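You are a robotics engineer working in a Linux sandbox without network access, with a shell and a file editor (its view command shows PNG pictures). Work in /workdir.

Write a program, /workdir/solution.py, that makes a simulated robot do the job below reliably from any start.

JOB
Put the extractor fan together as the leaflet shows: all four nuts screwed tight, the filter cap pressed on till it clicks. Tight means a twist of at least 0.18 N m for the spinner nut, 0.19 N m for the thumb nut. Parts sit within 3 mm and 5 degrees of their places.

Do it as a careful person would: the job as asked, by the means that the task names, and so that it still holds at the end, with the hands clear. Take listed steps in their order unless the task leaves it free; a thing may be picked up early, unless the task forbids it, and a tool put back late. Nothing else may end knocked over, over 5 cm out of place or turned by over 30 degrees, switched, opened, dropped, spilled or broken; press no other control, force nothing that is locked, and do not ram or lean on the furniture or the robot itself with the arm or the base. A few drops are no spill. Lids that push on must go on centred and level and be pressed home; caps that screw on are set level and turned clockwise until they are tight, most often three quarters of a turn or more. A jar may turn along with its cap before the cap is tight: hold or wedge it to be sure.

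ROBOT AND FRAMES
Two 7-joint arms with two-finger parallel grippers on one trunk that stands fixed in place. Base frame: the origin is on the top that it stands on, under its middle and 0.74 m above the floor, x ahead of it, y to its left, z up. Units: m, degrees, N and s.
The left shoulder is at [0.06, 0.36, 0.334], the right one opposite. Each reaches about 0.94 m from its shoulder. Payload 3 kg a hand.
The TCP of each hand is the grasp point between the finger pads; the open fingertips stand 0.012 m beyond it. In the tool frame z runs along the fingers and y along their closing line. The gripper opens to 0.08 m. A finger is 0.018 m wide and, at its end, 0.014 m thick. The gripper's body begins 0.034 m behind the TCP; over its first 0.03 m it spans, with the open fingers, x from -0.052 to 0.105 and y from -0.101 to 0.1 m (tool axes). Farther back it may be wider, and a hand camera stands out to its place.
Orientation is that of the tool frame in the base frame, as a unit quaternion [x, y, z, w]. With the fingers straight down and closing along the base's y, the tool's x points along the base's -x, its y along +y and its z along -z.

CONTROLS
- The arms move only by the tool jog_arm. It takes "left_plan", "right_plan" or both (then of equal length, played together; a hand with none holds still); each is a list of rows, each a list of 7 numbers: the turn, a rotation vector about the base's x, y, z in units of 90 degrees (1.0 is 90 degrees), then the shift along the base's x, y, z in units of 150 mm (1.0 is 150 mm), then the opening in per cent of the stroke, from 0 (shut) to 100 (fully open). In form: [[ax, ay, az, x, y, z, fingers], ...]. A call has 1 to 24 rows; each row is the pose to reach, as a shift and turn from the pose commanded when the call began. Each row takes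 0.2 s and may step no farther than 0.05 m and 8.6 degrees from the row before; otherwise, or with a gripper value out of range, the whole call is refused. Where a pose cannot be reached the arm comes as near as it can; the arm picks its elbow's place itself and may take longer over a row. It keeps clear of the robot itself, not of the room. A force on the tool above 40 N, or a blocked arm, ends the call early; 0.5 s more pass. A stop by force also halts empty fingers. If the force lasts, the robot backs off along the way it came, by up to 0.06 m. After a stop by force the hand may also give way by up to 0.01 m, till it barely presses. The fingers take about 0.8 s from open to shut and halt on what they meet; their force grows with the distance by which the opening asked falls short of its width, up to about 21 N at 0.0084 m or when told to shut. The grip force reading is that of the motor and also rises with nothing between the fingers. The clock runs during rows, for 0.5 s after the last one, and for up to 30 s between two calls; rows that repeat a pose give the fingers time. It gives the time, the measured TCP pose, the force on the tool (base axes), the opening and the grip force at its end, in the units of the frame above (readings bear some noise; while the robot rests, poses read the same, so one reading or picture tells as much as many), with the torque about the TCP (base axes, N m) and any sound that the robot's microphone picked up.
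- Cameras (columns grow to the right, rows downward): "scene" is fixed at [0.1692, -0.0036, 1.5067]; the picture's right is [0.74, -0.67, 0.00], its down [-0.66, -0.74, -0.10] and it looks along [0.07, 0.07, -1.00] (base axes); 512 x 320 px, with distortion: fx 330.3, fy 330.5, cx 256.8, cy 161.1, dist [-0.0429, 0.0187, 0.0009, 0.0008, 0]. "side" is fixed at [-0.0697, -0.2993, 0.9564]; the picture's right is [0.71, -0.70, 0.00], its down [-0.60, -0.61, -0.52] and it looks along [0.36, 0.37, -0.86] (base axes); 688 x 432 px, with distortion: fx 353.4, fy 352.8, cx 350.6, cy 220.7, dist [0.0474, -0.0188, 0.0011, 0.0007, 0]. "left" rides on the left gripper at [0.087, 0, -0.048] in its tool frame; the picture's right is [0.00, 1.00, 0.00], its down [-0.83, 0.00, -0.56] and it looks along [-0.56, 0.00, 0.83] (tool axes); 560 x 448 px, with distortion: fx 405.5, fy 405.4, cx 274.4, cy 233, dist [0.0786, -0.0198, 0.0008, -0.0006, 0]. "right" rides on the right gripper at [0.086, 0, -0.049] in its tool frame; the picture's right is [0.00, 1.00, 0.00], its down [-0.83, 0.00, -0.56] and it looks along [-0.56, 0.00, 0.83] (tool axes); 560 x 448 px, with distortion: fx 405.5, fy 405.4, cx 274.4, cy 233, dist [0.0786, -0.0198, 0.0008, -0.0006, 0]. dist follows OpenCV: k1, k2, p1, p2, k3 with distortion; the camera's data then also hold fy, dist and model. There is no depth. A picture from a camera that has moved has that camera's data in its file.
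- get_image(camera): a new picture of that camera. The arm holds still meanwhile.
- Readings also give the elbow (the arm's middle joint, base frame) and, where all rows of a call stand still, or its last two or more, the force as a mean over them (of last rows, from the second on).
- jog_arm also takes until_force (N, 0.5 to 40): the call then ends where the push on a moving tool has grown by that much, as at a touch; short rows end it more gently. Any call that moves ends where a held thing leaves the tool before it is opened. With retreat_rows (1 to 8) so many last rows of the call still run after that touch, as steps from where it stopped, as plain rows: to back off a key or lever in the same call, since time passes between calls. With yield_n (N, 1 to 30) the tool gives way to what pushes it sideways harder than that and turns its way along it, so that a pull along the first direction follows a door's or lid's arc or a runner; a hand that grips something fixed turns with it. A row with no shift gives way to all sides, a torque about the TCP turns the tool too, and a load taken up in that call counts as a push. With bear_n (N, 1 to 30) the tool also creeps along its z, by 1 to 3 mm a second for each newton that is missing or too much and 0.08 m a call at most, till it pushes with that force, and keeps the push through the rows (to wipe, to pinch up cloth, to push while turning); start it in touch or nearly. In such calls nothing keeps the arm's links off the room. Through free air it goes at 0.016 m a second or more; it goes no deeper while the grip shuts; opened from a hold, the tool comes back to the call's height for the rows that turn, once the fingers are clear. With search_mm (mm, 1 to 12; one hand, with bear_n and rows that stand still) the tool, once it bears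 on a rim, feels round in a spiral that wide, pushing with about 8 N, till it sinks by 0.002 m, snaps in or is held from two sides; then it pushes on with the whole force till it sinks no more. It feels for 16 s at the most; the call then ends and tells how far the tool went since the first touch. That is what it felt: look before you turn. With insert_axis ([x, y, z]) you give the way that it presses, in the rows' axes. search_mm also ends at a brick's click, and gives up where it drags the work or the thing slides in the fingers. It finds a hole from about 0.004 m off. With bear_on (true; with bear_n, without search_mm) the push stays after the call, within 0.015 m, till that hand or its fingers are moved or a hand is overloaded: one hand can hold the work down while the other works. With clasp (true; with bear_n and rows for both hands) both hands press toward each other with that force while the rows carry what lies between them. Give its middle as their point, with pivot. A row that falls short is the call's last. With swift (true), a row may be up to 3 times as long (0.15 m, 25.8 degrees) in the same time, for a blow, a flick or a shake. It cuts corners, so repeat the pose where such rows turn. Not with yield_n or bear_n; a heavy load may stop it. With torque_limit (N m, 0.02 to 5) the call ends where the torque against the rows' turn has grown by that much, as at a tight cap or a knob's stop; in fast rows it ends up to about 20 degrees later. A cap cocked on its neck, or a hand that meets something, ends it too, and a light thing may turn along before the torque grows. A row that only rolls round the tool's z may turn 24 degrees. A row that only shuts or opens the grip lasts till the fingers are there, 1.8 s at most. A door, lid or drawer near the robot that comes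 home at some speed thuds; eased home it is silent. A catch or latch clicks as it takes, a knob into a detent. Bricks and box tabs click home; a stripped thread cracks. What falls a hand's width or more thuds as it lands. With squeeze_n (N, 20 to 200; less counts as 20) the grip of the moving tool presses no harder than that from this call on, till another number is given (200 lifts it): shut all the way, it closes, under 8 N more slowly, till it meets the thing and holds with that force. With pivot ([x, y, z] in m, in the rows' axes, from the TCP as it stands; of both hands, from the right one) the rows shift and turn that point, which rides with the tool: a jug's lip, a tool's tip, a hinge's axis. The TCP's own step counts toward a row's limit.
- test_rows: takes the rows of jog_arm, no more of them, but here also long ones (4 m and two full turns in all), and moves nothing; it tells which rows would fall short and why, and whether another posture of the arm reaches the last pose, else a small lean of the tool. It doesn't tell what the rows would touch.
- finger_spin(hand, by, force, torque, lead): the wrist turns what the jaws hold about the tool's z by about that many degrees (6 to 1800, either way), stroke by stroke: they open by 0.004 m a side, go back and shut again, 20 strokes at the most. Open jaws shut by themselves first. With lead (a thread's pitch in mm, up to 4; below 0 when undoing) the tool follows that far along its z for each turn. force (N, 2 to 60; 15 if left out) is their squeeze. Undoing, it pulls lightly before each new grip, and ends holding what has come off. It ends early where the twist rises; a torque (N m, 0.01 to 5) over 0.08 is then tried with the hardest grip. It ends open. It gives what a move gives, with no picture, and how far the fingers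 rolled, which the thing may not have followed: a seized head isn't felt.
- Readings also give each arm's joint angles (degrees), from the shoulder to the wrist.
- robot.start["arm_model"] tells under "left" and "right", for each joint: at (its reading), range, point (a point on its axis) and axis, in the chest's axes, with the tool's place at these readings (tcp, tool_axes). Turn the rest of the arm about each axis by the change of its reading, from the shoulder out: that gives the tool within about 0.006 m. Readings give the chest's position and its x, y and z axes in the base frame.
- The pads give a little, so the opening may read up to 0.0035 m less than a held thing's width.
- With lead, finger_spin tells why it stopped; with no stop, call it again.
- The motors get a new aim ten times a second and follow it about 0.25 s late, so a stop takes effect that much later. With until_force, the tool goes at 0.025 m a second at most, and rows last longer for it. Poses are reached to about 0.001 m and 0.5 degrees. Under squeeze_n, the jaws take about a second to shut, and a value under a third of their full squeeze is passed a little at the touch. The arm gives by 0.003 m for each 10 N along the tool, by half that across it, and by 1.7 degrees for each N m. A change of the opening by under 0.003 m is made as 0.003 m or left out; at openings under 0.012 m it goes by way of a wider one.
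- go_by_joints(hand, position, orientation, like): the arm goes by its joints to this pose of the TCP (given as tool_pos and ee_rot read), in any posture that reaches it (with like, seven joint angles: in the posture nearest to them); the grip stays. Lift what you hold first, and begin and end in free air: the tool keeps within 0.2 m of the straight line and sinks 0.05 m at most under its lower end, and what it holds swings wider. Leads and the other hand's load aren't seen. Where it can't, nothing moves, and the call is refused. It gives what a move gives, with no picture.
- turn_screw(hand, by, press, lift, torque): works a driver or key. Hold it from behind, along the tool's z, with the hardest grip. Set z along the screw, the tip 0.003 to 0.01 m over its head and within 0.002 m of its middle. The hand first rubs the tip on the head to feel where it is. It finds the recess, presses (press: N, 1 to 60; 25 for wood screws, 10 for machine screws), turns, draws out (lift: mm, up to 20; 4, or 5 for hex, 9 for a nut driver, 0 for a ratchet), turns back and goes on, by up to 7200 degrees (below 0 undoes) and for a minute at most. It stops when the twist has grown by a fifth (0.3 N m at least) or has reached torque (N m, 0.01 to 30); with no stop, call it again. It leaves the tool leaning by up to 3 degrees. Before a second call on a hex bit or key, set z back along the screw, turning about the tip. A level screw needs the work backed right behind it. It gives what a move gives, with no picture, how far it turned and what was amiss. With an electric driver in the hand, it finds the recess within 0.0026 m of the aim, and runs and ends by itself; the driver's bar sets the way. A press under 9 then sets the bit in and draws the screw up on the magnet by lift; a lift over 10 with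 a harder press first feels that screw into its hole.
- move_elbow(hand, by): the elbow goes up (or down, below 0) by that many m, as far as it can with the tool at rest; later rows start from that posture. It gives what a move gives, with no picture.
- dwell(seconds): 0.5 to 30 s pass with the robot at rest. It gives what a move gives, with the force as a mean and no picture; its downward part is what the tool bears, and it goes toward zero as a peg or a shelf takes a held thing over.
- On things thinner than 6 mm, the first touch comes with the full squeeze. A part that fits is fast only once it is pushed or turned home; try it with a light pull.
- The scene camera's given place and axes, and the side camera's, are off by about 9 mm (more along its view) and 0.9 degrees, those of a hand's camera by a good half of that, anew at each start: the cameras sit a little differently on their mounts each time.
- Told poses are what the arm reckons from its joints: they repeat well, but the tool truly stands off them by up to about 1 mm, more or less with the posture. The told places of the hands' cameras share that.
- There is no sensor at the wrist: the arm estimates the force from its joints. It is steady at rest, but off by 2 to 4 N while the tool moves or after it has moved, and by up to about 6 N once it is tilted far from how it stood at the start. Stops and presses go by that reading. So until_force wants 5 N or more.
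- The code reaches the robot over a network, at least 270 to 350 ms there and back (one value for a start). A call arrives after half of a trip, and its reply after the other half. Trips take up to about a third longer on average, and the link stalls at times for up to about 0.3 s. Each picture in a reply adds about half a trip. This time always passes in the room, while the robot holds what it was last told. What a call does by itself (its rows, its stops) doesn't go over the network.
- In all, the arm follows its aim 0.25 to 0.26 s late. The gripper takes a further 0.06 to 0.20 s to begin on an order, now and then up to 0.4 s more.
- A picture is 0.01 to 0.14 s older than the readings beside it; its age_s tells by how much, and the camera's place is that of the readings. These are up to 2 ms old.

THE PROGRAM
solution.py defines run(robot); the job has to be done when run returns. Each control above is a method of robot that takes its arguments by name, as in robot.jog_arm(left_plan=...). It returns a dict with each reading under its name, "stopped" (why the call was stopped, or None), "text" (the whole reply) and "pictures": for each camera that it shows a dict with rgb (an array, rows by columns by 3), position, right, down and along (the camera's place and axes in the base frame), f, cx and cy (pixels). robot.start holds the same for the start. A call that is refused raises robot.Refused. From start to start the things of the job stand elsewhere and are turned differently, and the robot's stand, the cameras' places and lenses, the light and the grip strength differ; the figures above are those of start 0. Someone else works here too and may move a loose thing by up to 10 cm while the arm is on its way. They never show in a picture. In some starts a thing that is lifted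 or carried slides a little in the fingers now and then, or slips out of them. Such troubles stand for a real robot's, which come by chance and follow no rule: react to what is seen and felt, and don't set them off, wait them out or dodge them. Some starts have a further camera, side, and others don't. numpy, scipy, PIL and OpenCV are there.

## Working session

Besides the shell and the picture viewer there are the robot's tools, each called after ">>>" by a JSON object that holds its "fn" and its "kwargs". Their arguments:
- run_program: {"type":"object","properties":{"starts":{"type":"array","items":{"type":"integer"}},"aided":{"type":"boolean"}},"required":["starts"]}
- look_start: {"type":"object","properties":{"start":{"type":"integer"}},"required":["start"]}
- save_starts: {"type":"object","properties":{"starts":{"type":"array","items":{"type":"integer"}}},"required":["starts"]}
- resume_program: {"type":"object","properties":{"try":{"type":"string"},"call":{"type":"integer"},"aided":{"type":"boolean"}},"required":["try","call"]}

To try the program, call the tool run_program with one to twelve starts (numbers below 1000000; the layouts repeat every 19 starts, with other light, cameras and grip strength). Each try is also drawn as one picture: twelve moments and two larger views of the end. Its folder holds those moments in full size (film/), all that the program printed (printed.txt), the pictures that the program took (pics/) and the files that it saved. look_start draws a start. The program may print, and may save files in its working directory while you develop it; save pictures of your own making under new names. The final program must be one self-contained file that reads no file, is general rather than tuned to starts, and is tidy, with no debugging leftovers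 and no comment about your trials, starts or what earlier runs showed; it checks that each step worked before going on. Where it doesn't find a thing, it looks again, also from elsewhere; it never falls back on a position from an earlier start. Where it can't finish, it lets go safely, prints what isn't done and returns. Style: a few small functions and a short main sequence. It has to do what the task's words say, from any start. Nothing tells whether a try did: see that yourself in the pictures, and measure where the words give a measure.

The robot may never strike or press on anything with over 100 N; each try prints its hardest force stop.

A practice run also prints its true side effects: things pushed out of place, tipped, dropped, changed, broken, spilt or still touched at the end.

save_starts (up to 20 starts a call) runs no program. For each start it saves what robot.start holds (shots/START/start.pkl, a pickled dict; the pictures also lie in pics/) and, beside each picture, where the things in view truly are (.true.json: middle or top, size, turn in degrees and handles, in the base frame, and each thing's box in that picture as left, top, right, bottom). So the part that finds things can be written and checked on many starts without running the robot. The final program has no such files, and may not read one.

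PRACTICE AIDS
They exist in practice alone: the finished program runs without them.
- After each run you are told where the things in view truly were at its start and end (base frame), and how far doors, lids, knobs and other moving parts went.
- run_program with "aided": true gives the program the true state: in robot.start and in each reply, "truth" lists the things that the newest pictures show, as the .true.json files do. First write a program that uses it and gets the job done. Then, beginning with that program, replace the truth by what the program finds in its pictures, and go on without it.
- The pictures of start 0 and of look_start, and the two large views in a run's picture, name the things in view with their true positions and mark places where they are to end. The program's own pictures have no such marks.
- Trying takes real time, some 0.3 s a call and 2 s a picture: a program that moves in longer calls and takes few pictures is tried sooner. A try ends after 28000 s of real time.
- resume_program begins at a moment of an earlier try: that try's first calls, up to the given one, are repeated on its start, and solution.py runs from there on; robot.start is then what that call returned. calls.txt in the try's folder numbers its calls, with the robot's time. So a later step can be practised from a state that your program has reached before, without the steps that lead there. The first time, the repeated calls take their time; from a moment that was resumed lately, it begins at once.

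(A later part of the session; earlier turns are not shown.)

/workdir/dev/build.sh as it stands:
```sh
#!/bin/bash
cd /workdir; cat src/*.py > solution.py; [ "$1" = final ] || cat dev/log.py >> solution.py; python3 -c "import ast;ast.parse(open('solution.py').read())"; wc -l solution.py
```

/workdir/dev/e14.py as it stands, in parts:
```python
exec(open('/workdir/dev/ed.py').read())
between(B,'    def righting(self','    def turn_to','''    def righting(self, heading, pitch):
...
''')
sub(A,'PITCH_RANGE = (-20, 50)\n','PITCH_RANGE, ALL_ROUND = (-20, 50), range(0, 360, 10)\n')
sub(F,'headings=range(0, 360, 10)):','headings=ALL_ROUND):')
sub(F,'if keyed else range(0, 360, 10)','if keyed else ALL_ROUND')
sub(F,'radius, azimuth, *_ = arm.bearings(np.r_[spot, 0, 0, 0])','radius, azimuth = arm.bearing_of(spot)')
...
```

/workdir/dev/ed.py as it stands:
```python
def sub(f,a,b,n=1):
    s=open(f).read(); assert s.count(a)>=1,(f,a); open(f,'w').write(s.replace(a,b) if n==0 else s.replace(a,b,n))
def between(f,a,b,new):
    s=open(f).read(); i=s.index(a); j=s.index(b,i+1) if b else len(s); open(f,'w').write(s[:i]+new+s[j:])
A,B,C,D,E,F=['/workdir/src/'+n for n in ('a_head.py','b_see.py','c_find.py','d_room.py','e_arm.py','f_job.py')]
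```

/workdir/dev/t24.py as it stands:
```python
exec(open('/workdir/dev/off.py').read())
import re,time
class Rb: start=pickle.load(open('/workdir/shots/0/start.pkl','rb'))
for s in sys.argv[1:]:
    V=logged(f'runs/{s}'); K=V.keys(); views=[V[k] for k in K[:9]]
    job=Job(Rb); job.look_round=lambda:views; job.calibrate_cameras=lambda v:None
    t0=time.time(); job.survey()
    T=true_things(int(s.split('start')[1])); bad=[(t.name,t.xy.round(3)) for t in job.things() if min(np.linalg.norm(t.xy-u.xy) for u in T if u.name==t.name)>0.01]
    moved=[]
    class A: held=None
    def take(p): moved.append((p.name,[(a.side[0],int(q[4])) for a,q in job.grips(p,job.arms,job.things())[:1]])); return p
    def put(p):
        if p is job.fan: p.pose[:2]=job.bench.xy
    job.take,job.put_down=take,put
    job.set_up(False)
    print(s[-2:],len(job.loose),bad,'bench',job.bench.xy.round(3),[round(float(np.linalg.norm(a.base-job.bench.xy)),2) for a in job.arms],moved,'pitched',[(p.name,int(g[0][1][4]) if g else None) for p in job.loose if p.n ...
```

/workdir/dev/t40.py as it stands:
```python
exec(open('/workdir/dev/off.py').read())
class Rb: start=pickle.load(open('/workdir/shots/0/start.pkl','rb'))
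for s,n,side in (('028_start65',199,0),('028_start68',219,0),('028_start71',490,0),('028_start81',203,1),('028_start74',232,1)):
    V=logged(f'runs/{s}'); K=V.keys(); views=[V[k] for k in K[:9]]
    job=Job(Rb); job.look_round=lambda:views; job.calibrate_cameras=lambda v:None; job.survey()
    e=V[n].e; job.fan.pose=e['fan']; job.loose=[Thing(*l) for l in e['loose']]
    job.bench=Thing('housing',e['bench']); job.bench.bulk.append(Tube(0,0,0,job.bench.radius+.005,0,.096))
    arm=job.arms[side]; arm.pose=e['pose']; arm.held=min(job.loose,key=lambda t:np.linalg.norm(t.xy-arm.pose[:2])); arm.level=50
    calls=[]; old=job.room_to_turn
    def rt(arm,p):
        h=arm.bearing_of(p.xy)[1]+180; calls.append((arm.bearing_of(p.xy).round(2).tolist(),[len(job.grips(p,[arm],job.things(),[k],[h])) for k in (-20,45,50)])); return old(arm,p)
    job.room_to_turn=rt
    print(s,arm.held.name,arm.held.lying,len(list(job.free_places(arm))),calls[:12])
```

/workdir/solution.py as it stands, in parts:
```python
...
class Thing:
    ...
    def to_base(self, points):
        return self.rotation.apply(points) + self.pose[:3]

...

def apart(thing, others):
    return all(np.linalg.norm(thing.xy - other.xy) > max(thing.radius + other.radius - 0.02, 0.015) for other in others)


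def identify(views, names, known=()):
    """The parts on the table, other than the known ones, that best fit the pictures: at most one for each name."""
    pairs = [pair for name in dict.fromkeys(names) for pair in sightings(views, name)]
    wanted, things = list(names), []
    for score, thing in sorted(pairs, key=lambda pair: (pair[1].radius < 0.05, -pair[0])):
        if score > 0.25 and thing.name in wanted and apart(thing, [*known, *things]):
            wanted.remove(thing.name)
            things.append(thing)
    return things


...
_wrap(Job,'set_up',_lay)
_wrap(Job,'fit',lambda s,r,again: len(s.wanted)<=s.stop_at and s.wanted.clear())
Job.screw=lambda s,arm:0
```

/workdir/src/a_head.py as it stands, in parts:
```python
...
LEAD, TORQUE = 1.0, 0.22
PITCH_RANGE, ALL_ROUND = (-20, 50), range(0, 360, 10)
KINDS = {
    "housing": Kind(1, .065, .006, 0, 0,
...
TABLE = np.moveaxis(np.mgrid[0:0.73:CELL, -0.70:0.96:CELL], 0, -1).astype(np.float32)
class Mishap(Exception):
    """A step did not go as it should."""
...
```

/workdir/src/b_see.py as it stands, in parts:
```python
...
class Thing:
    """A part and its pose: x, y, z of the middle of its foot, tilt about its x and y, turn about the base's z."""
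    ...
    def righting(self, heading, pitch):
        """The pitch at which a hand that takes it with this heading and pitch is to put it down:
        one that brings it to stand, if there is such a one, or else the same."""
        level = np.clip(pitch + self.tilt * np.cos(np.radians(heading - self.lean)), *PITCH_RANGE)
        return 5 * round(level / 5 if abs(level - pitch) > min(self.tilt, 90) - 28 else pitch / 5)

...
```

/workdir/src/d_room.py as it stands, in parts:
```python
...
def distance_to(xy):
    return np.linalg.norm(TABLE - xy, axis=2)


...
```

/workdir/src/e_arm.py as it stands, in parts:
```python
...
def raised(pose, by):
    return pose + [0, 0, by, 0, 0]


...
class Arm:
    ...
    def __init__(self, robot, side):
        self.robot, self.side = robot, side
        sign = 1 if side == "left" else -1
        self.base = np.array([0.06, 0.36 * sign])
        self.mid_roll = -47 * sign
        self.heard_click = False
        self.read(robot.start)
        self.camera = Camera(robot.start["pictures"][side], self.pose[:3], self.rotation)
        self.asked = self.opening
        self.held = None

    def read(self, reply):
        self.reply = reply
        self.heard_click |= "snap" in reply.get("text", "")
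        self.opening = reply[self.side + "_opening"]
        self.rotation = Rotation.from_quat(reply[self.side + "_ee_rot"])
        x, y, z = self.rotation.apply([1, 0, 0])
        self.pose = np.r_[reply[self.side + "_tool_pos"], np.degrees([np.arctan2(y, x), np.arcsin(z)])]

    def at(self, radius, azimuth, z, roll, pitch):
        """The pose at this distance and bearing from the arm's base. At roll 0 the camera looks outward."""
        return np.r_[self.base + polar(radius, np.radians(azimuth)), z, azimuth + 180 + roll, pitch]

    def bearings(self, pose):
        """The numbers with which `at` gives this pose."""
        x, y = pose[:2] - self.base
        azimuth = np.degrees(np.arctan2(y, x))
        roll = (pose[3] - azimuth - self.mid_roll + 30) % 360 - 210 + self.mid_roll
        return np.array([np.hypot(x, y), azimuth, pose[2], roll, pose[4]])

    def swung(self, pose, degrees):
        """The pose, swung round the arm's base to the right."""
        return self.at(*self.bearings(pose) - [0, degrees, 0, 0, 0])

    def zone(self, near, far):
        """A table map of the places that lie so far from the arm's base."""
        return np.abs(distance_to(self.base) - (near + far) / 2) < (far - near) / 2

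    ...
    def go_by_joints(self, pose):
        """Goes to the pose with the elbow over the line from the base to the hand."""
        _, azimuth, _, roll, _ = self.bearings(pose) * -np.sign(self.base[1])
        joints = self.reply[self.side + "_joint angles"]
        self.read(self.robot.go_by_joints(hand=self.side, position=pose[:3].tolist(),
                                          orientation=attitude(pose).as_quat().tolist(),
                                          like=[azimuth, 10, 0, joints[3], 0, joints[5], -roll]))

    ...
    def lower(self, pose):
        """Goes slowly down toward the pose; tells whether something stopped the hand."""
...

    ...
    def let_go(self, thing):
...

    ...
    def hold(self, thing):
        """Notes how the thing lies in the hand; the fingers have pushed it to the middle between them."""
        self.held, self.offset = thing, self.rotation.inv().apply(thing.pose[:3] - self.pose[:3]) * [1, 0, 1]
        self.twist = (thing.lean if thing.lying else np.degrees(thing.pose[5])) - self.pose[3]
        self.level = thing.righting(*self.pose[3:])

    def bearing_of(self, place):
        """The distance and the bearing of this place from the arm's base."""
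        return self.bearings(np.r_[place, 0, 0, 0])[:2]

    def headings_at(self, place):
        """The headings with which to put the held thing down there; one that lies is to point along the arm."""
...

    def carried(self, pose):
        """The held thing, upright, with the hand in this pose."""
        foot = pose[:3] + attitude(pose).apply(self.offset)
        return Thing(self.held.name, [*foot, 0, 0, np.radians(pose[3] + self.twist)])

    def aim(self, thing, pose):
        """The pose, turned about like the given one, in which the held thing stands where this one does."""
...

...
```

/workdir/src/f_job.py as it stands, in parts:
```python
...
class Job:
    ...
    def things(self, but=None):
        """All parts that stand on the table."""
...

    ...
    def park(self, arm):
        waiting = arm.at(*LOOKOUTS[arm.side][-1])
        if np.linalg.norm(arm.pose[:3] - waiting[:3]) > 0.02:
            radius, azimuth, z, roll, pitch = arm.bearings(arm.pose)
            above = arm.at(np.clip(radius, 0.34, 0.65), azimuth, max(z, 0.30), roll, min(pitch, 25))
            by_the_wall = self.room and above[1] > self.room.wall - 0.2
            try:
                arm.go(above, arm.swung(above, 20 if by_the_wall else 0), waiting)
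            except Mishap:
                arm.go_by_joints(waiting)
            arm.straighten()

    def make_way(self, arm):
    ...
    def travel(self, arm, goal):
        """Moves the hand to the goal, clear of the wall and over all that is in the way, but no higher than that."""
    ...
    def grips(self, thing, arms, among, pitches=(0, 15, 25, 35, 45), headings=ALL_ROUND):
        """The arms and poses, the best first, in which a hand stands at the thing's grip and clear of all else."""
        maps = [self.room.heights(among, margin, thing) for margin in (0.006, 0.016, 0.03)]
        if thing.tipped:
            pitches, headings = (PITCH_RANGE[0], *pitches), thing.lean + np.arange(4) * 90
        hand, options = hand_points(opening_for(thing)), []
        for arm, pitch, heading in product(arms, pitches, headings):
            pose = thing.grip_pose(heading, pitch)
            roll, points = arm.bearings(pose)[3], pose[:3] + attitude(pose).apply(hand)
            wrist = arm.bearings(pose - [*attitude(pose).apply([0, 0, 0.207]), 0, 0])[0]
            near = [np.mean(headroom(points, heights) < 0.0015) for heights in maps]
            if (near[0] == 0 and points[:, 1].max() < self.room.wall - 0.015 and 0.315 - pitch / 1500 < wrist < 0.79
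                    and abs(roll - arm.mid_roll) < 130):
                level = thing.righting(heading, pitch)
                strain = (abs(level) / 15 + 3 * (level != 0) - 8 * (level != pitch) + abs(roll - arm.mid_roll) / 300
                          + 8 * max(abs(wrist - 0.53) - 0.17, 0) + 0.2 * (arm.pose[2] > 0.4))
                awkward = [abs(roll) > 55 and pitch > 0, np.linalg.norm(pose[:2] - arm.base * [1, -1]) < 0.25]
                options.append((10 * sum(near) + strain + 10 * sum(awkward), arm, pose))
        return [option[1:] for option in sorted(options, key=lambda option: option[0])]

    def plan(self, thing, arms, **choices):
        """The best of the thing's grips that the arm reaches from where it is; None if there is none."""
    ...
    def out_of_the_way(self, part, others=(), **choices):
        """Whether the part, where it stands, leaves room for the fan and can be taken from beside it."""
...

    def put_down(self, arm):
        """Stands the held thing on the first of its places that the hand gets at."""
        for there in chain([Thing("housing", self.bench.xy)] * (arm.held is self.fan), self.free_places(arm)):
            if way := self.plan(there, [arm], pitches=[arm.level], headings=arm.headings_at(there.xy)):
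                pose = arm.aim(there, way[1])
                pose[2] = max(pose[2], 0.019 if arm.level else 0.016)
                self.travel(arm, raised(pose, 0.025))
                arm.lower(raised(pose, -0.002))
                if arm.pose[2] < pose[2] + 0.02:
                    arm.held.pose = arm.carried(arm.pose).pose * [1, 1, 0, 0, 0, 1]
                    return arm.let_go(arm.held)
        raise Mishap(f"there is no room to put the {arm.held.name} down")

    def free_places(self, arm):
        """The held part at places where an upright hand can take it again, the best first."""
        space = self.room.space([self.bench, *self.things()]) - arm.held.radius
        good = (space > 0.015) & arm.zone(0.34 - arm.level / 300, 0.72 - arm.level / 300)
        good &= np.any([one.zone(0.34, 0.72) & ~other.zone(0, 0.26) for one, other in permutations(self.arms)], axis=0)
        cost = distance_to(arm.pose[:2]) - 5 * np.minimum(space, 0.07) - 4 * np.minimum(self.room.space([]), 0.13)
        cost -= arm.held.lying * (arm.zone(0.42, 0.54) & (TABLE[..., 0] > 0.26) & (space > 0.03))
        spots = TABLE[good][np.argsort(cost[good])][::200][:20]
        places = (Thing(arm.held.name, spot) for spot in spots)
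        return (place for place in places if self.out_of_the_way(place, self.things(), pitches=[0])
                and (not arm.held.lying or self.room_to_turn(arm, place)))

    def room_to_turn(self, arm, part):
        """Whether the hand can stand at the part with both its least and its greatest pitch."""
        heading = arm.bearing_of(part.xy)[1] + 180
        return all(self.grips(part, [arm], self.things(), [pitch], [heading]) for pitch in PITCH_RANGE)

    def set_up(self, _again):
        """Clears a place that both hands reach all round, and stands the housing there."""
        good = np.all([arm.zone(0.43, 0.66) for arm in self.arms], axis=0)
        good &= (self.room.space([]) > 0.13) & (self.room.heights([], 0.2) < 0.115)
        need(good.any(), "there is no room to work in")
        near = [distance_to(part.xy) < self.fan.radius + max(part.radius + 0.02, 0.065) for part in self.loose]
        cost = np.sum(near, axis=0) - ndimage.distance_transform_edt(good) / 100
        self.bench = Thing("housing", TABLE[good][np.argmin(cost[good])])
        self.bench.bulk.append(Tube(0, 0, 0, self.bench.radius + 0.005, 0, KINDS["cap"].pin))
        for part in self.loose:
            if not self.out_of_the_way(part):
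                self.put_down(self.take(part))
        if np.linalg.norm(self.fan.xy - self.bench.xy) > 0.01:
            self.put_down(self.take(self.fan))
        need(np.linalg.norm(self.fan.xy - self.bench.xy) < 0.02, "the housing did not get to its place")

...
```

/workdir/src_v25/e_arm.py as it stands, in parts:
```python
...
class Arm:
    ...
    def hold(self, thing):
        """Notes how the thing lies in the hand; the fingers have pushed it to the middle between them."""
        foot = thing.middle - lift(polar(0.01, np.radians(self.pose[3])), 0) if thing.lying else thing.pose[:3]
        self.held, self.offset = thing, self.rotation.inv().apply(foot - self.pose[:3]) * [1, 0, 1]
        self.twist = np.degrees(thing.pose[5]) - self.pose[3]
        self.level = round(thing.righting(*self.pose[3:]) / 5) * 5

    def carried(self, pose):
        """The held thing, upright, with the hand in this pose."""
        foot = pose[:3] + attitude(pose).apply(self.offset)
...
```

```bash
cd /workdir; cat > dev/t41.py <<'EOF'
import re,glob
for f in sorted(glob.glob('/workdir/runs/02[2-9]*/log.txt')+glob.glob('/workdir/runs/03*/log.txt')):
    L=[l for l in open(f) if re.search(r' (PLAN|LOC|MISHAP) |until_force',l)]
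    st=None; take=put=None
    for l in L:
        m=re.search(r"PLAN ([a-z ]+) \('(.)[a-z]*', array\(\[(.*)\]",l)
        if m: b=[float(x) for x in m[3].split(',')]; last=f"{m[2]} r{b[0]:.2f} az{b[1]:.0f} roll{b[3]:.0f} p{b[4]:.0f}"; name=m[1]
        m=re.search(r'LOC (sleeve|thumb nut|spinner nut) .*tilt (\d+)',l)
        if m:
            tilt=int(m[2]); tilt=0 if m[1]=='sleeve' and tilt==180 else tilt
            if put: print(f.split('/')[-2],m[1][:6],t0,'|',take,'|',put,'->',tilt); take=put=None
        if 'until_force' in l:
            if take and not put: put=last+(' touch' if 'stopped' in l else '')
            elif not take and 'tilt' in dir() and tilt>20 and name in('sleeve','thumb nut','spinner nut'): take=last; t0=tilt; tilt=0
        if 'MISHAP' in l and 'slipped' in l: take=put=None
EOF
python3 dev/t41.py | grep -v spinn
```

```text
022_start71 sleeve 90 | l r0.50 az-33 roll53 p15 | l r0.41 az-34 roll-46 p15 -> 90
024_start70 sleeve 90 | l r0.36 az33 roll-97 p-20 | l r0.36 az33 roll-43 p50 touch -> 0
026_start74 sleeve 90 | l r0.33 az-2 roll-48 p45 | l r0.55 az37 roll-17 p-20 touch -> 0
026_start75 sleeve 90 | l r0.48 az-82 roll-147 p0 | l r0.65 az-57 roll-23 p0 touch -> 90
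026_start75 sleeve 90 | l r0.65 az-56 roll-114 p0 | l r0.65 az-56 roll-94 p-20 touch -> 90
026_start75 sleeve 90 | l r0.65 az-56 roll-94 p0 | l r0.65 az-56 roll-94 p-20 touch -> 90
026_start75 sleeve 90 | l r0.65 az-56 roll-97 p0 | l r0.65 az-56 roll-94 p-20 touch -> 90
026_start75 sleeve 90 | l r0.65 az-56 roll-94 p0 | l r0.65 az-56 roll-94 p-20 touch -> 90
026_start75 sleeve 90 | l r0.65 az-57 roll-93 p0 | l r0.65 az-56 roll-94 p-20 touch -> 90
026_start75 sleeve 90 | l r0.65 az-57 roll-91 p0 | l r0.65 az-56 roll-94 p-20 touch -> 90
026_start75 sleeve 90 | l r0.65 az-56 roll-94 p0 | l r0.65 az-56 roll-94 p-20 touch -> 90
026_start75 sleeve 90 | r r0.39 az27 roll1 p25 | r r0.72 az68 roll2 p-20 touch -> 90
026_start75 sleeve 90 | r r0.73 az68 roll2 p15 | r r0.72 az69 roll1 p-20 touch -> 90
026_start75 sleeve 90 | r r0.73 az69 roll-1 p15 | r r0.72 az69 roll1 p-20 touch -> 90
026_start75 sleeve 90 | r r0.73 az69 roll1 p0 | r r0.41 az28 roll-78 p50 touch -> 90
026_start75 sleeve 90 | l r0.62 az-56 roll6 p45 | l r0.65 az-56 roll-94 p-20 touch -> 0
026_start75 sleeve 90 | l r0.52 az19 roll51 p-20 | l r0.52 az19 roll41 p50 touch -> 0
027_start65 sleeve 90 | l r0.54 az27 roll42 p45 | l r0.54 az27 roll-47 p-20 -> 0
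027_start67 sleeve 90 | l r0.39 az-42 roll-67 p-20 | l r0.32 az-34 roll34 p50 touch -> 0
027_start81 sleeve 90 | l r0.30 az-12 roll-48 p15 | l r0.30 az-12 roll-48 p50 touch -> 90
027_start81 sleeve 90 | r r0.73 az66 roll54 p25 | r r0.44 az76 roll-26 p-20 -> 90
027_start81 sleeve 90 | r r0.45 az75 roll-24 p-20 | r r0.45 az75 roll-35 p-20 touch -> 90
027_start81 sleeve 90 | r r0.45 az73 roll57 p0 | r r0.44 az73 roll47 p0 -> 90
028_start65 sleeve 90 | l r0.33 az15 roll-53 p0 | l r0.44 az30 roll-90 p0 touch -> 90
028_start65 sleeve 90 | l r0.43 az30 roll1 p45 | l r0.43 az27 roll0 p-20 -> 0
028_start65 sleeve 90 | l r0.56 az26 roll-111 p-20 | l r0.44 az31 roll0 p50 touch -> 0
028_start65 sleeve 90 | l r0.50 az33 roll11 p45 | l r0.51 az34 roll0 p-20 -> 0
028_start67 sleeve 90 | l r0.41 az-37 roll-48 p-20 | l r0.42 az-37 roll-0 p50 -> 0
028_start67 sleeve 90 | l r0.28 az-9 roll-45 p45 | l r0.42 az-37 roll-0 p-20 -> 0
028_start68 sleeve 90 | l r0.43 az35 roll1 p-20 | l r0.50 az39 roll0 p50 -> 0
028_start68 sleeve 90 | l r0.46 az56 roll-43 p45 | l r0.45 az39 roll0 p-20 -> 0
028_start68 sleeve 90 | l r0.53 az47 roll-40 p45 | l r0.47 az41 roll-1 p-20 -> 0
028_start71 thumb  90 | r r0.54 az63 roll47 p45 | r r0.57 az65 roll2 p-20 -> 0
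028_start74 sleeve 90 | r r0.71 az66 roll166 p0 | r r0.46 az-45 roll-1 p0 touch -> 90
028_start75 sleeve 90 | l r0.48 az-82 roll-158 p0 | l r0.42 az26 roll-89 p0 touch -> 90
028_start75 sleeve 90 | l r0.42 az25 roll1 p-20 | l r0.46 az30 roll-1 p50 touch -> 0
028_start75 sleeve 90 | l r0.50 az14 roll-125 p-20 | l r0.44 az23 roll-0 p50 -> 0
028_start75 sleeve 90 | l r0.45 az37 roll-50 p-20 | l r0.43 az33 roll-0 p50 -> 0
028_start81 sleeve 90 | l r0.46 az42 roll-52 p0 | l r0.46 az42 roll-52 p0 -> 90
028_start81 sleeve 90 | l r0.45 az43 roll-43 p0 | l r0.46 az42 roll-52 p0 -> 90
```

```bash
cd /workdir; cat > dev/e15.py <<'EOF'
exec(open('/workdir/dev/ed.py').read())
between(E,'        self.twist = (thing.lean','    def carried(','''        self.twist = np.degrees(thing.pose[5]) - self.pose[3]
        self.level = thing.righting(*self.pose[3:])
        self.stays_lying = thing.lying and abs(self.level - self.pose[4]) < 5

''')
sub(E,'''    def swung(self''','''    def bearing_of(self, place):
        """The distance and the bearing of this place from the arm's base."""
        return self.bearings(np.r_[place, 0, 0, 0])[:2]

    def swung(self''')
between(F,'    def put_down(self, arm):','    def set_up(','''    def put_down(self, arm):
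        """Stands the held thing on the first of its places that the hand gets at; the last is where it came from."""
        name = arm.held.name
        first = [(Thing(name, self.bench.xy), ALL_ROUND)] if arm.held is self.fan else []
        for there, headings in chain(first, self.free_places(arm), [(Thing(name, arm.held.xy), ALL_ROUND)]):
            if way := self.plan(there, [arm], pitches=[arm.level], headings=headings):
                pose = arm.aim(there, way[1])
                pose[2] = max(pose[2], 0.019 if arm.level else 0.016)
                self.travel(arm, raised(pose, 0.025))
                arm.lower(raised(pose, -0.002))
                if arm.pose[2] < pose[2] + 0.02:
                    arm.held.pose = arm.carried(arm.pose).pose * [1, 1, 0, 0, 0, 1]
                    return arm.let_go(arm.held)
        raise Mishap(f"there is no room to put the {name} down")

    def free_places(self, arm):
        """The held part at places where a hand can take it again, the best first, with the headings to put it there."""
        space = self.room.space([self.bench, *self.things()]) - arm.held.radius
        good = (space > 0.015) & arm.zone(0.34 - arm.level / 300, 0.72 - arm.level / 300)
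        good &= np.any([one.zone(0.34, 0.72) & ~other.zone(0, 0.26) for one, other in permutations(self.arms)], axis=0)
        cost = distance_to(arm.pose[:2]) - 5 * np.minimum(space, 0.07) - 4 * np.minimum(self.room.space([]), 0.13)
        cost += arm.held.lying * (TABLE[..., 0] < 0.26)
        for spot in TABLE[good][np.argsort(cost[good])][::200][:30]:
            place = Thing(arm.held.name, spot)
            if self.out_of_the_way(place, self.things(), pitches=[0]):
                yield place, self.headings_to_lay(arm, spot) if arm.stays_lying else ALL_ROUND

    def headings_to_lay(self, arm, spot):
        """The headings with which a part that stays lying is left there so that a hand can then stand it up."""
        parts = {heading: Thing(arm.held.name, [*spot, *arm.held.pose[2:5], np.radians(heading + arm.twist)])
                 for heading in arm.bearing_of(spot)[1] - arm.held.lean + np.degrees(arm.held.pose[5]) - arm.twist + [0, 180]}
        return [heading for heading, part in parts.items() for _, pose in self.grips(part, self.arms, self.things())[:1]
                if part.righting(*pose[3:]) != pose[4]]

''')
sub(F,'''                except Mishap:
                    self.park(arm)
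                    raise
''','''                except Mishap:
                    arm.go_by_joints(arm.at(0.42, arm.mid_roll / 2, 0.22, arm.mid_roll, 0))
                    raise
''')
EOF
python3 dev/e15.py; grep -n "stays_lying\|self.held = None" src/e_arm.py
```

```text
41:        self.held = None
154:        self.held = None
167:        self.stays_lying = thing.lying and abs(self.level - self.pose[4]) < 5
```

```bash
cd /workdir; cat > dev/e16.py <<'EOF'
exec(open('/workdir/dev/ed.py').read())
sub(F,'''for heading in arm.bearing_of(spot)[1] - arm.held.lean + np.degrees(arm.held.pose[5]) - arm.twist + [0, 180]}''','''for heading in arm.bearing_of(spot)[1] + CROSSWISE}''')
sub(F,'thing.lean + np.arange(4) * 90','thing.lean + CROSSWISE')
sub(A,'PITCH_RANGE, ALL_ROUND = (-20, 50), range(0, 360, 10)\n','PITCH_RANGE = (-20, 50)\nALL_ROUND, CROSSWISE = np.arange(0, 360, 10), np.arange(0, 360, 90)\n')
sub(E,'''        sign = 1 if side == "left" else -1
        self.base = np.array([0.06, 0.36 * sign])
        self.mid_roll = -47 * sign
''','''        self.sign = 1 if side == "left" else -1
        self.base = np.array([0.06, 0.36 * self.sign])
        self.mid_roll = -47 * self.sign
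''')
sub(E,'self.bearings(pose) * -np.sign(self.base[1])','self.bearings(pose) * -self.sign')
sub(F,'arm.at(0.42, arm.mid_roll / 2, 0.22','arm.at(0.42, -25 * arm.sign, 0.22')
EOF
python3 dev/e16.py; sed -i 's/    calls=\[\]; old=job.room_to_turn/    import time; t0=time.time(); arm.level=0; arm.stays_lying=True; arm.twist=np.degrees(arm.held.pose[5])-arm.pose[3]/; /def rt(arm,p)/,/job.room_to_turn=rt/d; s/len(list(job.free_places(arm))),calls\[:12\]/[(p.xy.round(2).tolist(),np.round(h).tolist()) for (p,h),_ in zip(job.free_places(arm),range(5))],time.time()-t0/' dev/t40.py; python3 dev/t40.py
sed -i "s/len(s.wanted)<=s.stop_at/len(s.wanted)<=getattr(s,'stop_at',11)/" dev/lay.hook; grep -v "  \. " runs/028_start78/log.txt | tail -32 | head -14 | cut -c1-200;  grep -B3 "did not get" runs/028_start78/log.txt | cut -c1-200; grep -B6 -m1 "did not close" runs/028_start81/log.txt | cut -c1-200
```

```text
028_start65 sleeve True [([0.39, 0.45], [15.0, 285.0]), ([0.4, 0.43], [11.0, 191.0]), ([0.37, 0.51], [25.0]), ([0.4, 0.49], [291.0]), ([0.4, 0.42], [10.0, 190.0])] 1.1105620861053467
028_start68 sleeve True [([0.31, 0.74], [57.0]), ([0.33, 0.73], [53.0, 323.0]), ([0.33, 0.72], [53.0, 323.0]), ([0.29, 0.72], [58.0, 328.0]), ([0.33, 0.77], [57.0])] 0.895892858505249
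028_start71 thumb nut True [([0.29, 0.09], [-49.0, 131.0, 221.0]), ([0.29, 0.08], [-51.0, 129.0]), ([0.28, 0.08], [-52.0, 128.0]), ([0.27, 0.08], [-53.0, 127.0]), ([0.39, 0.23], [-22.0, 68.0, 158.0, 248.0])] 1.0483708381652832
028_start81 sleeve True [([0.33, 0.31], [68.0, 158.0]), ([0.33, 0.28], [67.0, 157.0]), ([0.33, 0.27], [67.0, 157.0]), ([0.31, 0.24], [67.0, 157.0]), ([0.31, 0.23], [67.0, 157.0])] 0.9380578994750977
028_start74 sleeve True [([0.32, 0.31], [159.0]), ([0.36, 0.29], [245.0]), ([0.32, 0.28], []), ([0.43, 0.26], []), ([0.45, 0.1], [])] 0.9743447303771973
 116  257.1    test: right hand would fall short: row 7, 8 (row 7: the arm would meet the robot's body; short by 0.019 m and 67.0 degrees; another posture of the arm reaches the last pose)
 117  257.1 PLAN impeller ('right', array([ 0.392, 78.847,  0.028, 91.153,  0.   ]))
 120  296.2 LOC impeller [0.1359 0.0249 0.    ] sup 0.52 n 165  err [ 0.9 -1.1] dz -0.0 tilt 0
 122  298.0 LOC impeller [ 0.1357  0.025  -0.    ] sup 0.61 n 209  err [ 0.7 -1. ] dz -0.0 tilt 0
 124  303.1    r jog_ {'until_force': 8} [0.1354 0.025  0.0283] w 0.058 F [0.1, 2.1, 0.7] q [ 56  20  15 153 -35   9 -65] 
 127  306.6 PLAN impeller ('right', array([ 0.465, 46.606,  0.064, 43.394,  0.   ]))
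 129  311.8 HELD impeller  err [ 0.6 -1.1] dz -0.2 tilt 0
 129  311.8 LOC housing [ 0.3787 -0.0225 -0.4999] sup 0.49 n 435  err [-1.3 -0.5] dz 0.5 tilt 0 yaw 0.4
 131  316.3    r jog_ {'until_force': 8} [ 0.3792 -0.021   0.0892] w 0.0386 F [3.5, 3.2, -1.0] q [ 31  14  14 144 -10  22 -36] ['stopped in row 10 (right hand): the force on the tool changed by as muc
 132  326.2    r jog_ {'bear_n': 7, 'search_mm': 4} [ 0.379  -0.0207  0.0642] w 0.0386 F [1.1, 0.9, 3.3] q [ 32  19  12 143 -12  19 -34] ['the right tool went since the first touch: [-0.0002, 0.0004, 
 133  328.3    r jog_ {'until_force': 8} [ 0.3794 -0.0205  0.0642] w 0.0386 F [2.4, 1.9, -0.4] q [ 32  19  12 143 -12  19 -34] ['stopped in row 5 (right hand): the force on the tool changed by as much
 136  330.9 LOC housing [ 0.3784 -0.0229 -0.4999] sup 0.40 n 984  err [-0.6 -0.9] dz 0.5 tilt 0 yaw 0.4
 136  330.9 INSPECT impeller 1.1 0.58  err [-0.6 -2.9] dz -0.0 tilt 0
 136  330.9 DONE 10 left
  79  195.5 PLAN thumb nut ('left', array([  0.494, -77.597,   0.019,  27.597,  50.   ]))
  80  201.7   . l jog_  [ 0.2691 -0.2981  0.119 ] w 0.0245 F [0.4, -1.1, -2.9] q [ 70  36   2 102   6  32 -29] 
  81  203.2   . l jog_  [ 0.2481 -0.2931  0.0991] w 0.0245 F [0.4, -0.9, -0.4] q [ 72  38   2 102   2  34 -22] 
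  81  203.2 MISHAP the left arm did not get through: None
  82  204.9   . l jog_  [ 0.248  -0.2928  0.1486] w 0.0245 F [0.6, -2.0, -3.0] q [ 60  34  15 102  -9  40 -16] 
  83  204.9 PLAN thumb nut ('left', array([  0.494, -77.597,   0.019,  27.597,  50.   ]))
  84  208.2   . l jog_  [ 0.2316 -0.2653  0.1126] w 0.0245 F [-0.3, -0.5, -2.5] q [ 36  47  46  98 -40  57  12] 
  84  208.2 MISHAP the left arm did not get through: None
  85  209.7   . l jog_  [ 0.2313 -0.2648  0.2219] w 0.0245 F [-0.5, 0.2, -2.7] q [ 33  37  51  97 -32  66   8] 
  85  209.7 MISHAP the left arm did not get through: None
 245  569.1   . l jog_  [0.3932 0.6679 0.0589] w 0.0351 F [0.3, 0.0, 0.1] q [ -7  22 -30 144  32  21 -76] 
 246  569.1 LOC sleeve [ 0.3883  0.67   -0.    ] sup 0.45 n 164  err [-55.7 -54. ] dz -1.0 tilt 90
 247  571.3   . l jog_  [0.3893 0.6705 0.0395] w 0.0351 F [0.6, -1.0, 0.6] q [-10  25 -26 143  36  18 -80] 
 248  574.8    l jog_ {'until_force': 8} [0.3878 0.6699 0.019 ] w 0.0351 F [0.5, 0.3, 0.6] q [-14  28 -22 142  40  16 -82] 
 249  576.4   . l jog_  [0.3877 0.6699 0.0191] w 0.0 F [0.6, 0.3, 0.6] q [-14  28 -22 142  40  16 -82] 
 250  578.1   . l jog_  [0.3877 0.6699 0.0191] w 0.0351 F [0.5, 0.3, 0.6] q [-14  28 -22 142  40  16 -82] 
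 250  578.1 MISHAP the fingers did not close on the sleeve
```

```bash
cd /workdir; cat > dev/e17.py <<'EOF'
exec(open('/workdir/dev/ed.py').read())
between(C,'def apart(','def identify(','''def apart(thing, others):
    """Whether the thing stands beside the others, and so is not just a hub or a lug of theirs."""
    hubs = [other.to_base([tube.x, tube.y, 0])[:2] for other in others for tube in other.tubes]
    return (all(np.linalg.norm(thing.xy - other.xy) > thing.radius + other.radius - 0.02 for other in others)
            and all(np.linalg.norm(thing.xy - hub) > 0.015 for hub in hubs))


''')
sub(F,"        cost += arm.held.lying * (TABLE[..., 0] < 0.26)\n","        cost += arm.held.lying * ((TABLE[..., 0] < 0.26) | (distance_to(arm.base * [1, -1]) < 0.42))\n")
EOF
python3 dev/e17.py; bash dev/build.sh; cat dev/lay.hook >> solution.py; (nohup python3 dev/t24.py 021_start{46,49,50,51,52,53,54,55,56,57,59,60} 019_start{42,43,44,45,47,48} > tmp/t24.out 2>&1 &)
```

```text
1186 solution.py
```

>>> {"fn": "run_program", "kwargs": {"starts": [65,78,81,74,68,71,72,79], "aided": true}}

```text
start 65: the program ran to its end; ended at 714 s after 338 calls; force stops 0; side effects: none; picture: runs/029_start65/film.png
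truly, at the start (base frame, m): fan housing middle [0.361, 0.308, 0.042], turned -94.0 degrees; impeller middle [0.147, 0.095, 0.013], turned -174.0 degrees; rubber sleeve middle [0.461, 0.621, 0.01], turned -90.0 degrees; rubber sleeve middle [0.505, 0.644, 0.01], turned 45.0 degrees; rubber sleeve middle [0.421, 0.451, 0.01], turned -17.0 degrees; fan grille middle [0.11, 0.639, 0.015], turned 151.0 degrees; grease filter middle [0.188, -0.116, 0.009], turned 99.0 degrees; spinner nut middle [0.181, 0.28, 0.01], turned 48.0 degrees; thumb nut middle [0.342, 0.02, 0.008], turned 91.0 degrees; thumb nut middle [0.345, 0.144, 0.008], turned -113.0 degrees; thumb nut middle [0.467, 0.045, 0.008], turned -109.0 degrees; filter cap middle [0.384, 0.637, 0.009], turned -97.0 degrees; leaflet middle [0.614, 0.246, 0.133], turned -90.0 degrees
truly, at the end (base frame, m): fan housing middle [0.368, -0.019, 0.042], turned -114.0 degrees; impeller middle [0.147, 0.095, 0.013], turned -174.0 degrees; rubber sleeve middle [0.36, 0.069, 0.056], turned -176.0 degrees; rubber sleeve middle [0.296, -0.07, 0.056], turned -65.0 degrees; rubber sleeve middle [0.448, -0.055, 0.056], turned -135.0 degrees; fan grille middle [0.11, 0.639, 0.015], turned 151.0 degrees; grease filter middle [0.188, -0.116, 0.009], turned 99.0 degrees; spinner nut middle [0.181, 0.28, 0.01], turned 48.0 degrees; thumb nut middle [0.278, 0.117, 0.008], turned 89.0 degrees; thumb nut middle [0.345, 0.144, 0.008], turned -113.0 degrees; thumb nut middle [0.433, 0.149, 0.008], turned -109.0 degrees; filter cap middle [0.384, 0.637, 0.009], turned -97.0 degrees; amber soap bottle middle [0.36, -0.45, 0.052], turned -94.0 degrees; leaflet middle [0.624, -0.345, 0.133], turned -90.0 degrees
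The fan is put together.

start 78: the program ran to its end; ended at 337 s after 134 calls; force stops 0; side effects: none; picture: runs/029_start78/film.png
truly, at the start (base frame, m): fan housing middle [0.27, 0.273, 0.042], turned -179.0 degrees; impeller middle [0.135, 0.026, 0.013], turned 179.0 degrees; rubber sleeve middle [0.356, 0.579, 0.01], turned 139.0 degrees; rubber sleeve middle [0.497, 0.381, 0.01], turned -120.0 degrees; rubber sleeve middle [0.449, 0.368, 0.01], turned 90.0 degrees; fan grille middle [0.121, 0.539, 0.015], turned -60.0 degrees; grease filter middle [0.292, -0.198, 0.009], turned 145.0 degrees; spinner nut middle [0.429, 0.192, 0.01], turned 179.0 degrees; thumb nut middle [0.322, 0.133, 0.008], turned 111.0 degrees; thumb nut middle [0.538, -0.179, 0.008], turned -3.0 degrees; thumb nut middle [0.407, 0.142, 0.008], turned -174.0 degrees; filter cap middle [0.319, 0.432, 0.009], turned -7.0 degrees; leaflet middle [0.627, 0.24, 0.133], turned -89.0 degrees
truly, at the end (base frame, m): fan housing middle [0.38, -0.022, 0.042], turned 121.0 degrees; impeller middle [0.379, -0.02, 0.049], turned 99.0 degrees; rubber sleeve middle [0.356, 0.579, 0.01], turned 139.0 degrees; rubber sleeve middle [0.497, 0.381, 0.01], turned -120.0 degrees; rubber sleeve middle [0.449, 0.368, 0.01], turned 90.0 degrees; fan grille middle [0.121, 0.539, 0.015], turned -60.0 degrees; grease filter middle [0.292, -0.198, 0.009], turned 145.0 degrees; spinner nut middle [0.429, 0.192, 0.01], turned 179.0 degrees; thumb nut middle [0.322, 0.133, 0.008], turned 111.0 degrees; thumb nut middle [0.375, 0.266, 0.008], turned 115.0 degrees; thumb nut middle [0.407, 0.142, 0.008], turned -174.0 degrees; filter cap middle [0.319, 0.432, 0.009], turned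 -7.0 degrees; leaflet middle [0.624, -0.445, 0.133], turned -90.0 degrees
Mishap: the left arm did not get through: None
The fan is put together.

start 81: the program ran to its end; ended at 1201 s after 562 calls; force stops 1, the hardest at 40 N; side effects: none; picture: runs/029_start81/film.png
truly, at the start (base frame, m): fan housing middle [0.312, 0.417, 0.042], turned -87.0 degrees; impeller middle [0.173, 0.185, 0.013], turned 93.0 degrees; rubber sleeve middle [0.284, 0.174, 0.01], turned -16.0 degrees; rubber sleeve middle [0.525, 0.677, 0.01], turned -117.0 degrees; rubber sleeve middle [0.444, 0.358, 0.01], turned 45.0 degrees; fan grille middle [0.307, 0.657, 0.015], turned 152.0 degrees; grease filter middle [0.179, -0.042, 0.009], turned 72.0 degrees; spinner nut middle [0.496, -0.075, 0.01], turned 82.0 degrees; thumb nut middle [0.36, 0.09, 0.008], turned 12.0 degrees; thumb nut middle [0.463, -0.017, 0.008], turned 63.0 degrees; thumb nut middle [0.429, -0.141, 0.008], turned 54.0 degrees; filter cap middle [0.522, 0.588, 0.009], turned -115.0 degrees; leaflet middle [0.598, 0.282, 0.133], turned -88.0 degrees; pot brush middle [0.335, -0.255, 0.041], turned -180.0 degrees; pump spring middle [0.25, -0.22, 0.013], turned -180.0 degrees; leaflet middle [0.624, -0.345, 0.133], turned -90.0 degrees
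truly, at the end (base frame, m): fan housing middle [0.356, 0.013, 0.042], turned -168.0 degrees; impeller middle [0.173, 0.185, 0.013], turned 93.0 degrees; rubber sleeve middle [0.376, -0.072, 0.056], turned -61.0 degrees; rubber sleeve middle [0.422, 0.073, 0.056], turned -175.0 degrees; rubber sleeve middle [0.272, 0.041, 0.056], turned -55.0 degrees; fan grille middle [0.307, 0.657, 0.015], turned 152.0 degrees; grease filter middle [0.179, -0.042, 0.009], turned 72.0 degrees; spinner nut middle [0.509, -0.056, 0.01], turned 71.0 degrees; thumb nut middle [0.404, 0.265, 0.008], turned 53.0 degrees; thumb nut middle [0.372, 0.196, 0.008], turned 90.0 degrees; thumb nut middle [0.429, -0.141, 0.008], turned 54.0 degrees; filter cap middle [0.522, 0.588, 0.009], turned -115.0 degrees; amber soap bottle middle [0.36, -0.45, 0.052], turned -94.0 degrees; leaflet middle [0.624, -0.345, 0.133], turned -90.0 degrees
Mishap: the sleeve slipped out of the fingers
Mishap: no upright hand gets at the sleeve
Mishap: no upright hand gets at the sleeve
The fan is put together.

start 74: the program ran to its end; ended at 735 s after 353 calls; force stops 0; side effects: none; picture: runs/029_start74/film.png
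truly, at the start (base frame, m): fan housing middle [0.266, 0.453, 0.042], turned -68.0 degrees; impeller middle [0.338, 0.187, 0.013], turned 24.0 degrees; rubber sleeve middle [0.586, 0.616, 0.01], turned -84.0 degrees; rubber sleeve middle [0.43, 0.365, 0.01], turned 127.0 degrees; rubber sleeve middle [0.425, 0.431, 0.01], turned -66.0 degrees; fan grille middle [0.349, 0.727, 0.015], turned -168.0 degrees; grease filter middle [0.203, -0.043, 0.009], turned -140.0 degrees; spinner nut middle [0.468, 0.068, 0.01], turned -138.0 degrees; thumb nut middle [0.206, 0.226, 0.008], turned -171.0 degrees; thumb nut middle [0.378, -0.138, 0.008], turned -126.0 degrees; thumb nut middle [0.481, 0.0, 0.008], turned 178.0 degrees; filter cap middle [0.521, 0.596, 0.009], turned 15.0 degrees; leaflet middle [0.62, 0.296, 0.133], turned -93.0 degrees; leaflet middle [0.624, -0.345, 0.133], turned -90.0 degrees
truly, at the end (base frame, m): fan housing middle [0.314, 0.0, 0.042], turned -168.0 degrees; impeller middle [0.338, 0.187, 0.013], turned 24.0 degrees; rubber sleeve middle [0.379, 0.059, 0.056], turned -165.0 degrees; rubber sleeve middle [0.332, -0.086, 0.056], turned 85.0 degrees; rubber sleeve middle [0.23, 0.028, 0.056], turned 85.0 degrees; fan grille middle [0.349, 0.727, 0.015], turned -168.0 degrees; grease filter middle [0.132, -0.109, 0.009], turned -100.0 degrees; spinner nut middle [0.564, -0.013, 0.01], turned -87.0 degrees; thumb nut middle [0.206, 0.226, 0.008], turned -171.0 degrees; thumb nut middle [0.416, -0.154, 0.008], turned -126.0 degrees; thumb nut middle [0.481, 0.0, 0.008], turned 178.0 degrees; filter cap middle [0.521, 0.596, 0.009], turned 15.0 degrees; amber soap bottle middle [0.36, -0.45, 0.052], turned -94.0 degrees; leaflet middle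 [0.624, -0.345, 0.133], turned -90.0 degrees
The fan is put together.

start 68: the program ran to its end; ended at 576 s after 201 calls; force stops 0; side effects: none; picture: runs/029_start68/film.png
truly, at the start (base frame, m): fan housing middle [0.321, 0.29, 0.042], turned 98.0 degrees; impeller middle [0.245, 0.084, 0.013], turned 176.0 degrees; rubber sleeve middle [0.361, 0.706, 0.01], turned 79.0 degrees; rubber sleeve middle [0.426, 0.584, 0.01], turned -19.0 degrees; rubber sleeve middle [0.394, 0.751, 0.01], turned -92.0 degrees; fan grille middle [0.265, 0.555, 0.015], turned 105.0 degrees; grease filter middle [0.344, -0.133, 0.009], turned -93.0 degrees; spinner nut middle [0.101, 0.079, 0.01], turned 27.0 degrees; thumb nut middle [0.498, -0.004, 0.008], turned -93.0 degrees; thumb nut middle [0.463, 0.097, 0.008], turned 134.0 degrees; thumb nut middle [0.586, -0.003, 0.008], turned 31.0 degrees; filter cap middle [0.542, 0.689, 0.009], turned -127.0 degrees; leaflet middle [0.618, 0.351, 0.133], turned -88.0 degrees; leaflet middle [0.624, -0.345, 0.133], turned -90.0 degrees; pot brush middle [0.335, -0.255, 0.041], turned 180.0 degrees
truly, at the end (base frame, m): fan housing middle [0.321, 0.29, 0.042], turned 98.0 degrees; impeller middle [0.245, 0.084, 0.013], turned 176.0 degrees; rubber sleeve middle [0.361, 0.706, 0.01], turned 79.0 degrees; rubber sleeve middle [0.426, 0.584, 0.01], turned -19.0 degrees; rubber sleeve middle [0.394, 0.751, 0.01], turned -92.0 degrees; fan grille middle [0.265, 0.555, 0.015], turned 105.0 degrees; grease filter middle [0.254, -0.126, 0.009], turned -108.0 degrees; spinner nut middle [0.101, 0.079, 0.01], turned 27.0 degrees; thumb nut middle [0.498, -0.004, 0.008], turned -93.0 degrees; thumb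 nut middle [0.463, 0.097, 0.008], turned 134.0 degrees; thumb nut middle [0.625, 0.038, 0.008], turned 31.0 degrees; filter cap middle [0.542, 0.689, 0.009], turned -127.0 degrees; amber soap bottle middle [0.36, -0.45, 0.052], turned -94.0 degrees; leaflet middle [0.624, -0.345, 0.133], turned -90.0 degrees
Mishap: the filter slipped out of the fingers
Mishap: the thumb nut is not where it was
Mishap: no hand gets at the thumb nut
Mishap: no hand gets at the thumb nut
Mishap: no hand gets at the thumb nut
Mishap: no hand gets at the thumb nut
Mishap: no hand gets at the thumb nut
Mishap: no hand gets at the thumb nut
Giving up. Not done: impeller, spinner nut, sleeve, sleeve, sleeve, grille, thumb nut, thumb nut, thumb nut, filter, cap

start 71: the program ran to its end; ended at 365 s after 159 calls; force stops 0; side effects: none; picture: runs/029_start71/film.png
truly, at the start (base frame, m): fan housing middle [0.258, 0.191, 0.042], turned 95.0 degrees; impeller middle [0.205, -0.031, 0.013], turned -14.0 degrees; rubber sleeve middle [0.472, 0.258, 0.01], turned 68.0 degrees; rubber sleeve middle [0.477, 0.333, 0.01], turned 156.0 degrees; rubber sleeve middle [0.479, 0.654, 0.01], turned -81.0 degrees; fan grille middle [0.263, 0.483, 0.015], turned 107.0 degrees; grease filter middle [0.344, -0.23, 0.009], turned 178.0 degrees; spinner nut middle [0.405, 0.111, 0.01], turned -106.0 degrees; thumb nut middle [0.379, 0.034, 0.008], turned -103.0 degrees; thumb nut middle [0.228, -0.235, 0.008], turned -8.0 degrees; thumb nut middle [0.367, -0.099, 0.008], turned -71.0 degrees; filter cap middle [0.456, 0.57, 0.009], turned -58.0 degrees; leaflet middle [0.624, 0.247, 0.133], turned -89.0 degrees; leaflet middle [0.624, -0.445, 0.133], turned -90.0 degrees
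truly, at the end (base frame, m): fan housing middle [0.402, -0.052, 0.042], turned 65.0 degrees; impeller middle [0.403, -0.051, 0.049], turned 15.0 degrees; rubber sleeve middle [0.472, 0.258, 0.01], turned 68.0 degrees; rubber sleeve middle [0.477, 0.333, 0.01], turned 156.0 degrees; rubber sleeve middle [0.479, 0.654, 0.01], turned -81.0 degrees; fan grille middle [0.263, 0.483, 0.015], turned 107.0 degrees; grease filter middle [0.344, -0.23, 0.009], turned 178.0 degrees; spinner nut middle [0.405, 0.111, 0.01], turned -106.0 degrees; thumb nut middle [0.308, 0.153, 0.008], turned 53.0 degrees; thumb nut middle [0.228, -0.235, 0.008], turned -8.0 degrees; thumb nut middle [0.224, 0.067, 0.008], turned -101.0 degrees; filter cap middle [0.456, 0.57, 0.009], turned -58.0 degrees; leaflet middle [0.624, -0.445, 0.133], turned -90.0 degrees
Mishap: it found no way there; nothing moved
The fan is put together.

start 72: the program ran to its end; ended at 703 s after 343 calls; force stops 0; side effects: none; picture: runs/029_start72/film.png
truly, at the start (base frame, m): fan housing middle [0.261, 0.353, 0.042], turned 90.0 degrees; impeller middle [0.253, 0.154, 0.013], turned 79.0 degrees; rubber sleeve middle [0.392, 0.248, 0.01], turned -161.0 degrees; rubber sleeve middle [0.298, 0.535, 0.01], turned 146.0 degrees; rubber sleeve middle [0.395, 0.635, 0.01], turned 27.0 degrees; fan grille middle [0.163, 0.627, 0.015], turned 11.0 degrees; grease filter middle [0.24, -0.065, 0.009], turned -178.0 degrees; spinner nut middle [0.444, 0.145, 0.01], turned -145.0 degrees; thumb nut middle [0.379, 0.028, 0.008], turned 122.0 degrees; thumb nut middle [0.456, 0.037, 0.008], turned 111.0 degrees; thumb nut middle [0.371, 0.088, 0.008], turned 115.0 degrees; filter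 cap middle [0.514, 0.707, 0.009], turned -127.0 degrees; leaflet middle [0.624, -0.345, 0.133], turned -90.0 degrees; amber soap bottle middle [0.36, -0.45, 0.052], turned -94.0 degrees; pump collar middle [0.355, -0.365, 0.015], turned 180.0 degrees; leaflet middle [0.595, 0.279, 0.133], turned -90.0 degrees
truly, at the end (base frame, m): fan housing middle [0.398, -0.072, 0.042], turned 30.0 degrees; impeller middle [0.253, 0.154, 0.013], turned 79.0 degrees; rubber sleeve middle [0.354, -0.148, 0.056], turned 156.0 degrees; rubber sleeve middle [0.355, 0.004, 0.056], turned -145.0 degrees; rubber sleeve middle [0.486, -0.073, 0.056], turned -35.0 degrees; fan grille middle [0.163, 0.627, 0.015], turned 11.0 degrees; grease filter middle [0.169, -0.115, 0.009], turned -138.0 degrees; spinner nut middle [0.444, 0.145, 0.01], turned -145.0 degrees; thumb nut middle [0.243, 0.008, 0.008], turned 102.0 degrees; thumb nut middle [0.375, 0.149, 0.008], turned 51.0 degrees; thumb nut middle [0.371, 0.088, 0.008], turned 115.0 degrees; filter cap middle [0.514, 0.707, 0.009], turned -127.0 degrees; amber soap bottle middle [0.36, -0.45, 0.052], turned -94.0 degrees; leaflet middle [0.624, -0.345, 0.133], turned -90.0 degrees
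The fan is put together.

start 79: the program ran to its end; ended at 2284 s after 1030 calls; force stops 1, the hardest at 40 N; side effects: none; picture: runs/029_start79/film.png
truly, at the start (base frame, m): fan housing middle [0.267, 0.223, 0.042], turned -7.0 degrees; impeller middle [0.172, -0.131, 0.013], turned 67.0 degrees; rubber sleeve middle [0.446, 0.345, 0.01], turned 144.0 degrees; rubber sleeve middle [0.441, 0.149, 0.01], turned 81.0 degrees; rubber sleeve middle [0.426, 0.408, 0.01], turned 92.0 degrees; fan grille middle [0.271, 0.485, 0.015], turned 41.0 degrees; grease filter middle [0.491, -0.239, 0.009], turned 90.0 degrees; spinner nut middle [0.444, 0.206, 0.01], turned 126.0 degrees; thumb nut middle [0.15, 0.043, 0.008], turned 61.0 degrees; thumb nut middle [0.353, -0.169, 0.008], turned -96.0 degrees; thumb nut middle [0.303, 0.029, 0.008], turned 180.0 degrees; filter cap middle [0.501, 0.469, 0.009], turned 89.0 degrees; leaflet middle [0.614, 0.069, 0.133], turned -94.0 degrees; leaflet middle [0.624, -0.545, 0.133], turned -90.0 degrees; pot brush middle [0.335, -0.455, 0.041], turned -180.0 degrees
truly, at the end (base frame, m): fan housing middle [0.347, 0.001, 0.042], turned -46.0 degrees; impeller middle [0.172, -0.131, 0.013], turned 67.0 degrees; rubber sleeve middle [0.262, 0.026, 0.056], turned 86.0 degrees; rubber sleeve middle [0.368, -0.084, 0.056], turned 112.0 degrees; rubber sleeve middle [0.41, 0.062, 0.056], turned 44.0 degrees; fan grille middle [0.271, 0.485, 0.015], turned 41.0 degrees; grease filter middle [0.491, -0.239, 0.009], turned 90.0 degrees; spinner nut middle [0.444, 0.206, 0.01], turned 126.0 degrees; thumb nut middle [0.368, -0.084, 0.085], turned 121.0 degrees; thumb nut middle [0.41, 0.062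, 0.074], turned -88.0 degrees; thumb nut middle [0.262, 0.026, 0.085], turned -83.0 degrees; filter cap middle [0.501, 0.469, 0.009], turned 89.0 degrees
Mishap: the thumb nut found nothing to rest on
Mishap: the thumb nut found nothing to rest on
Mishap: no upright hand gets at the thumb nut
Mishap: the thumb nut found nothing to rest on
Mishap: the thumb nut found nothing to rest on
Mishap: no upright hand gets at the thumb nut
Mishap: no upright hand gets at the thumb nut
Mishap: no upright hand gets at the thumb nut
Mishap: the thumb nut slipped out of the fingers
Mishap: the thumb nut is not seen in its place
Mishap: no thumb nut is in sight and in reach
Giving up. Not done: thumb nut, impeller, spinner nut, grille, filter, cap
```

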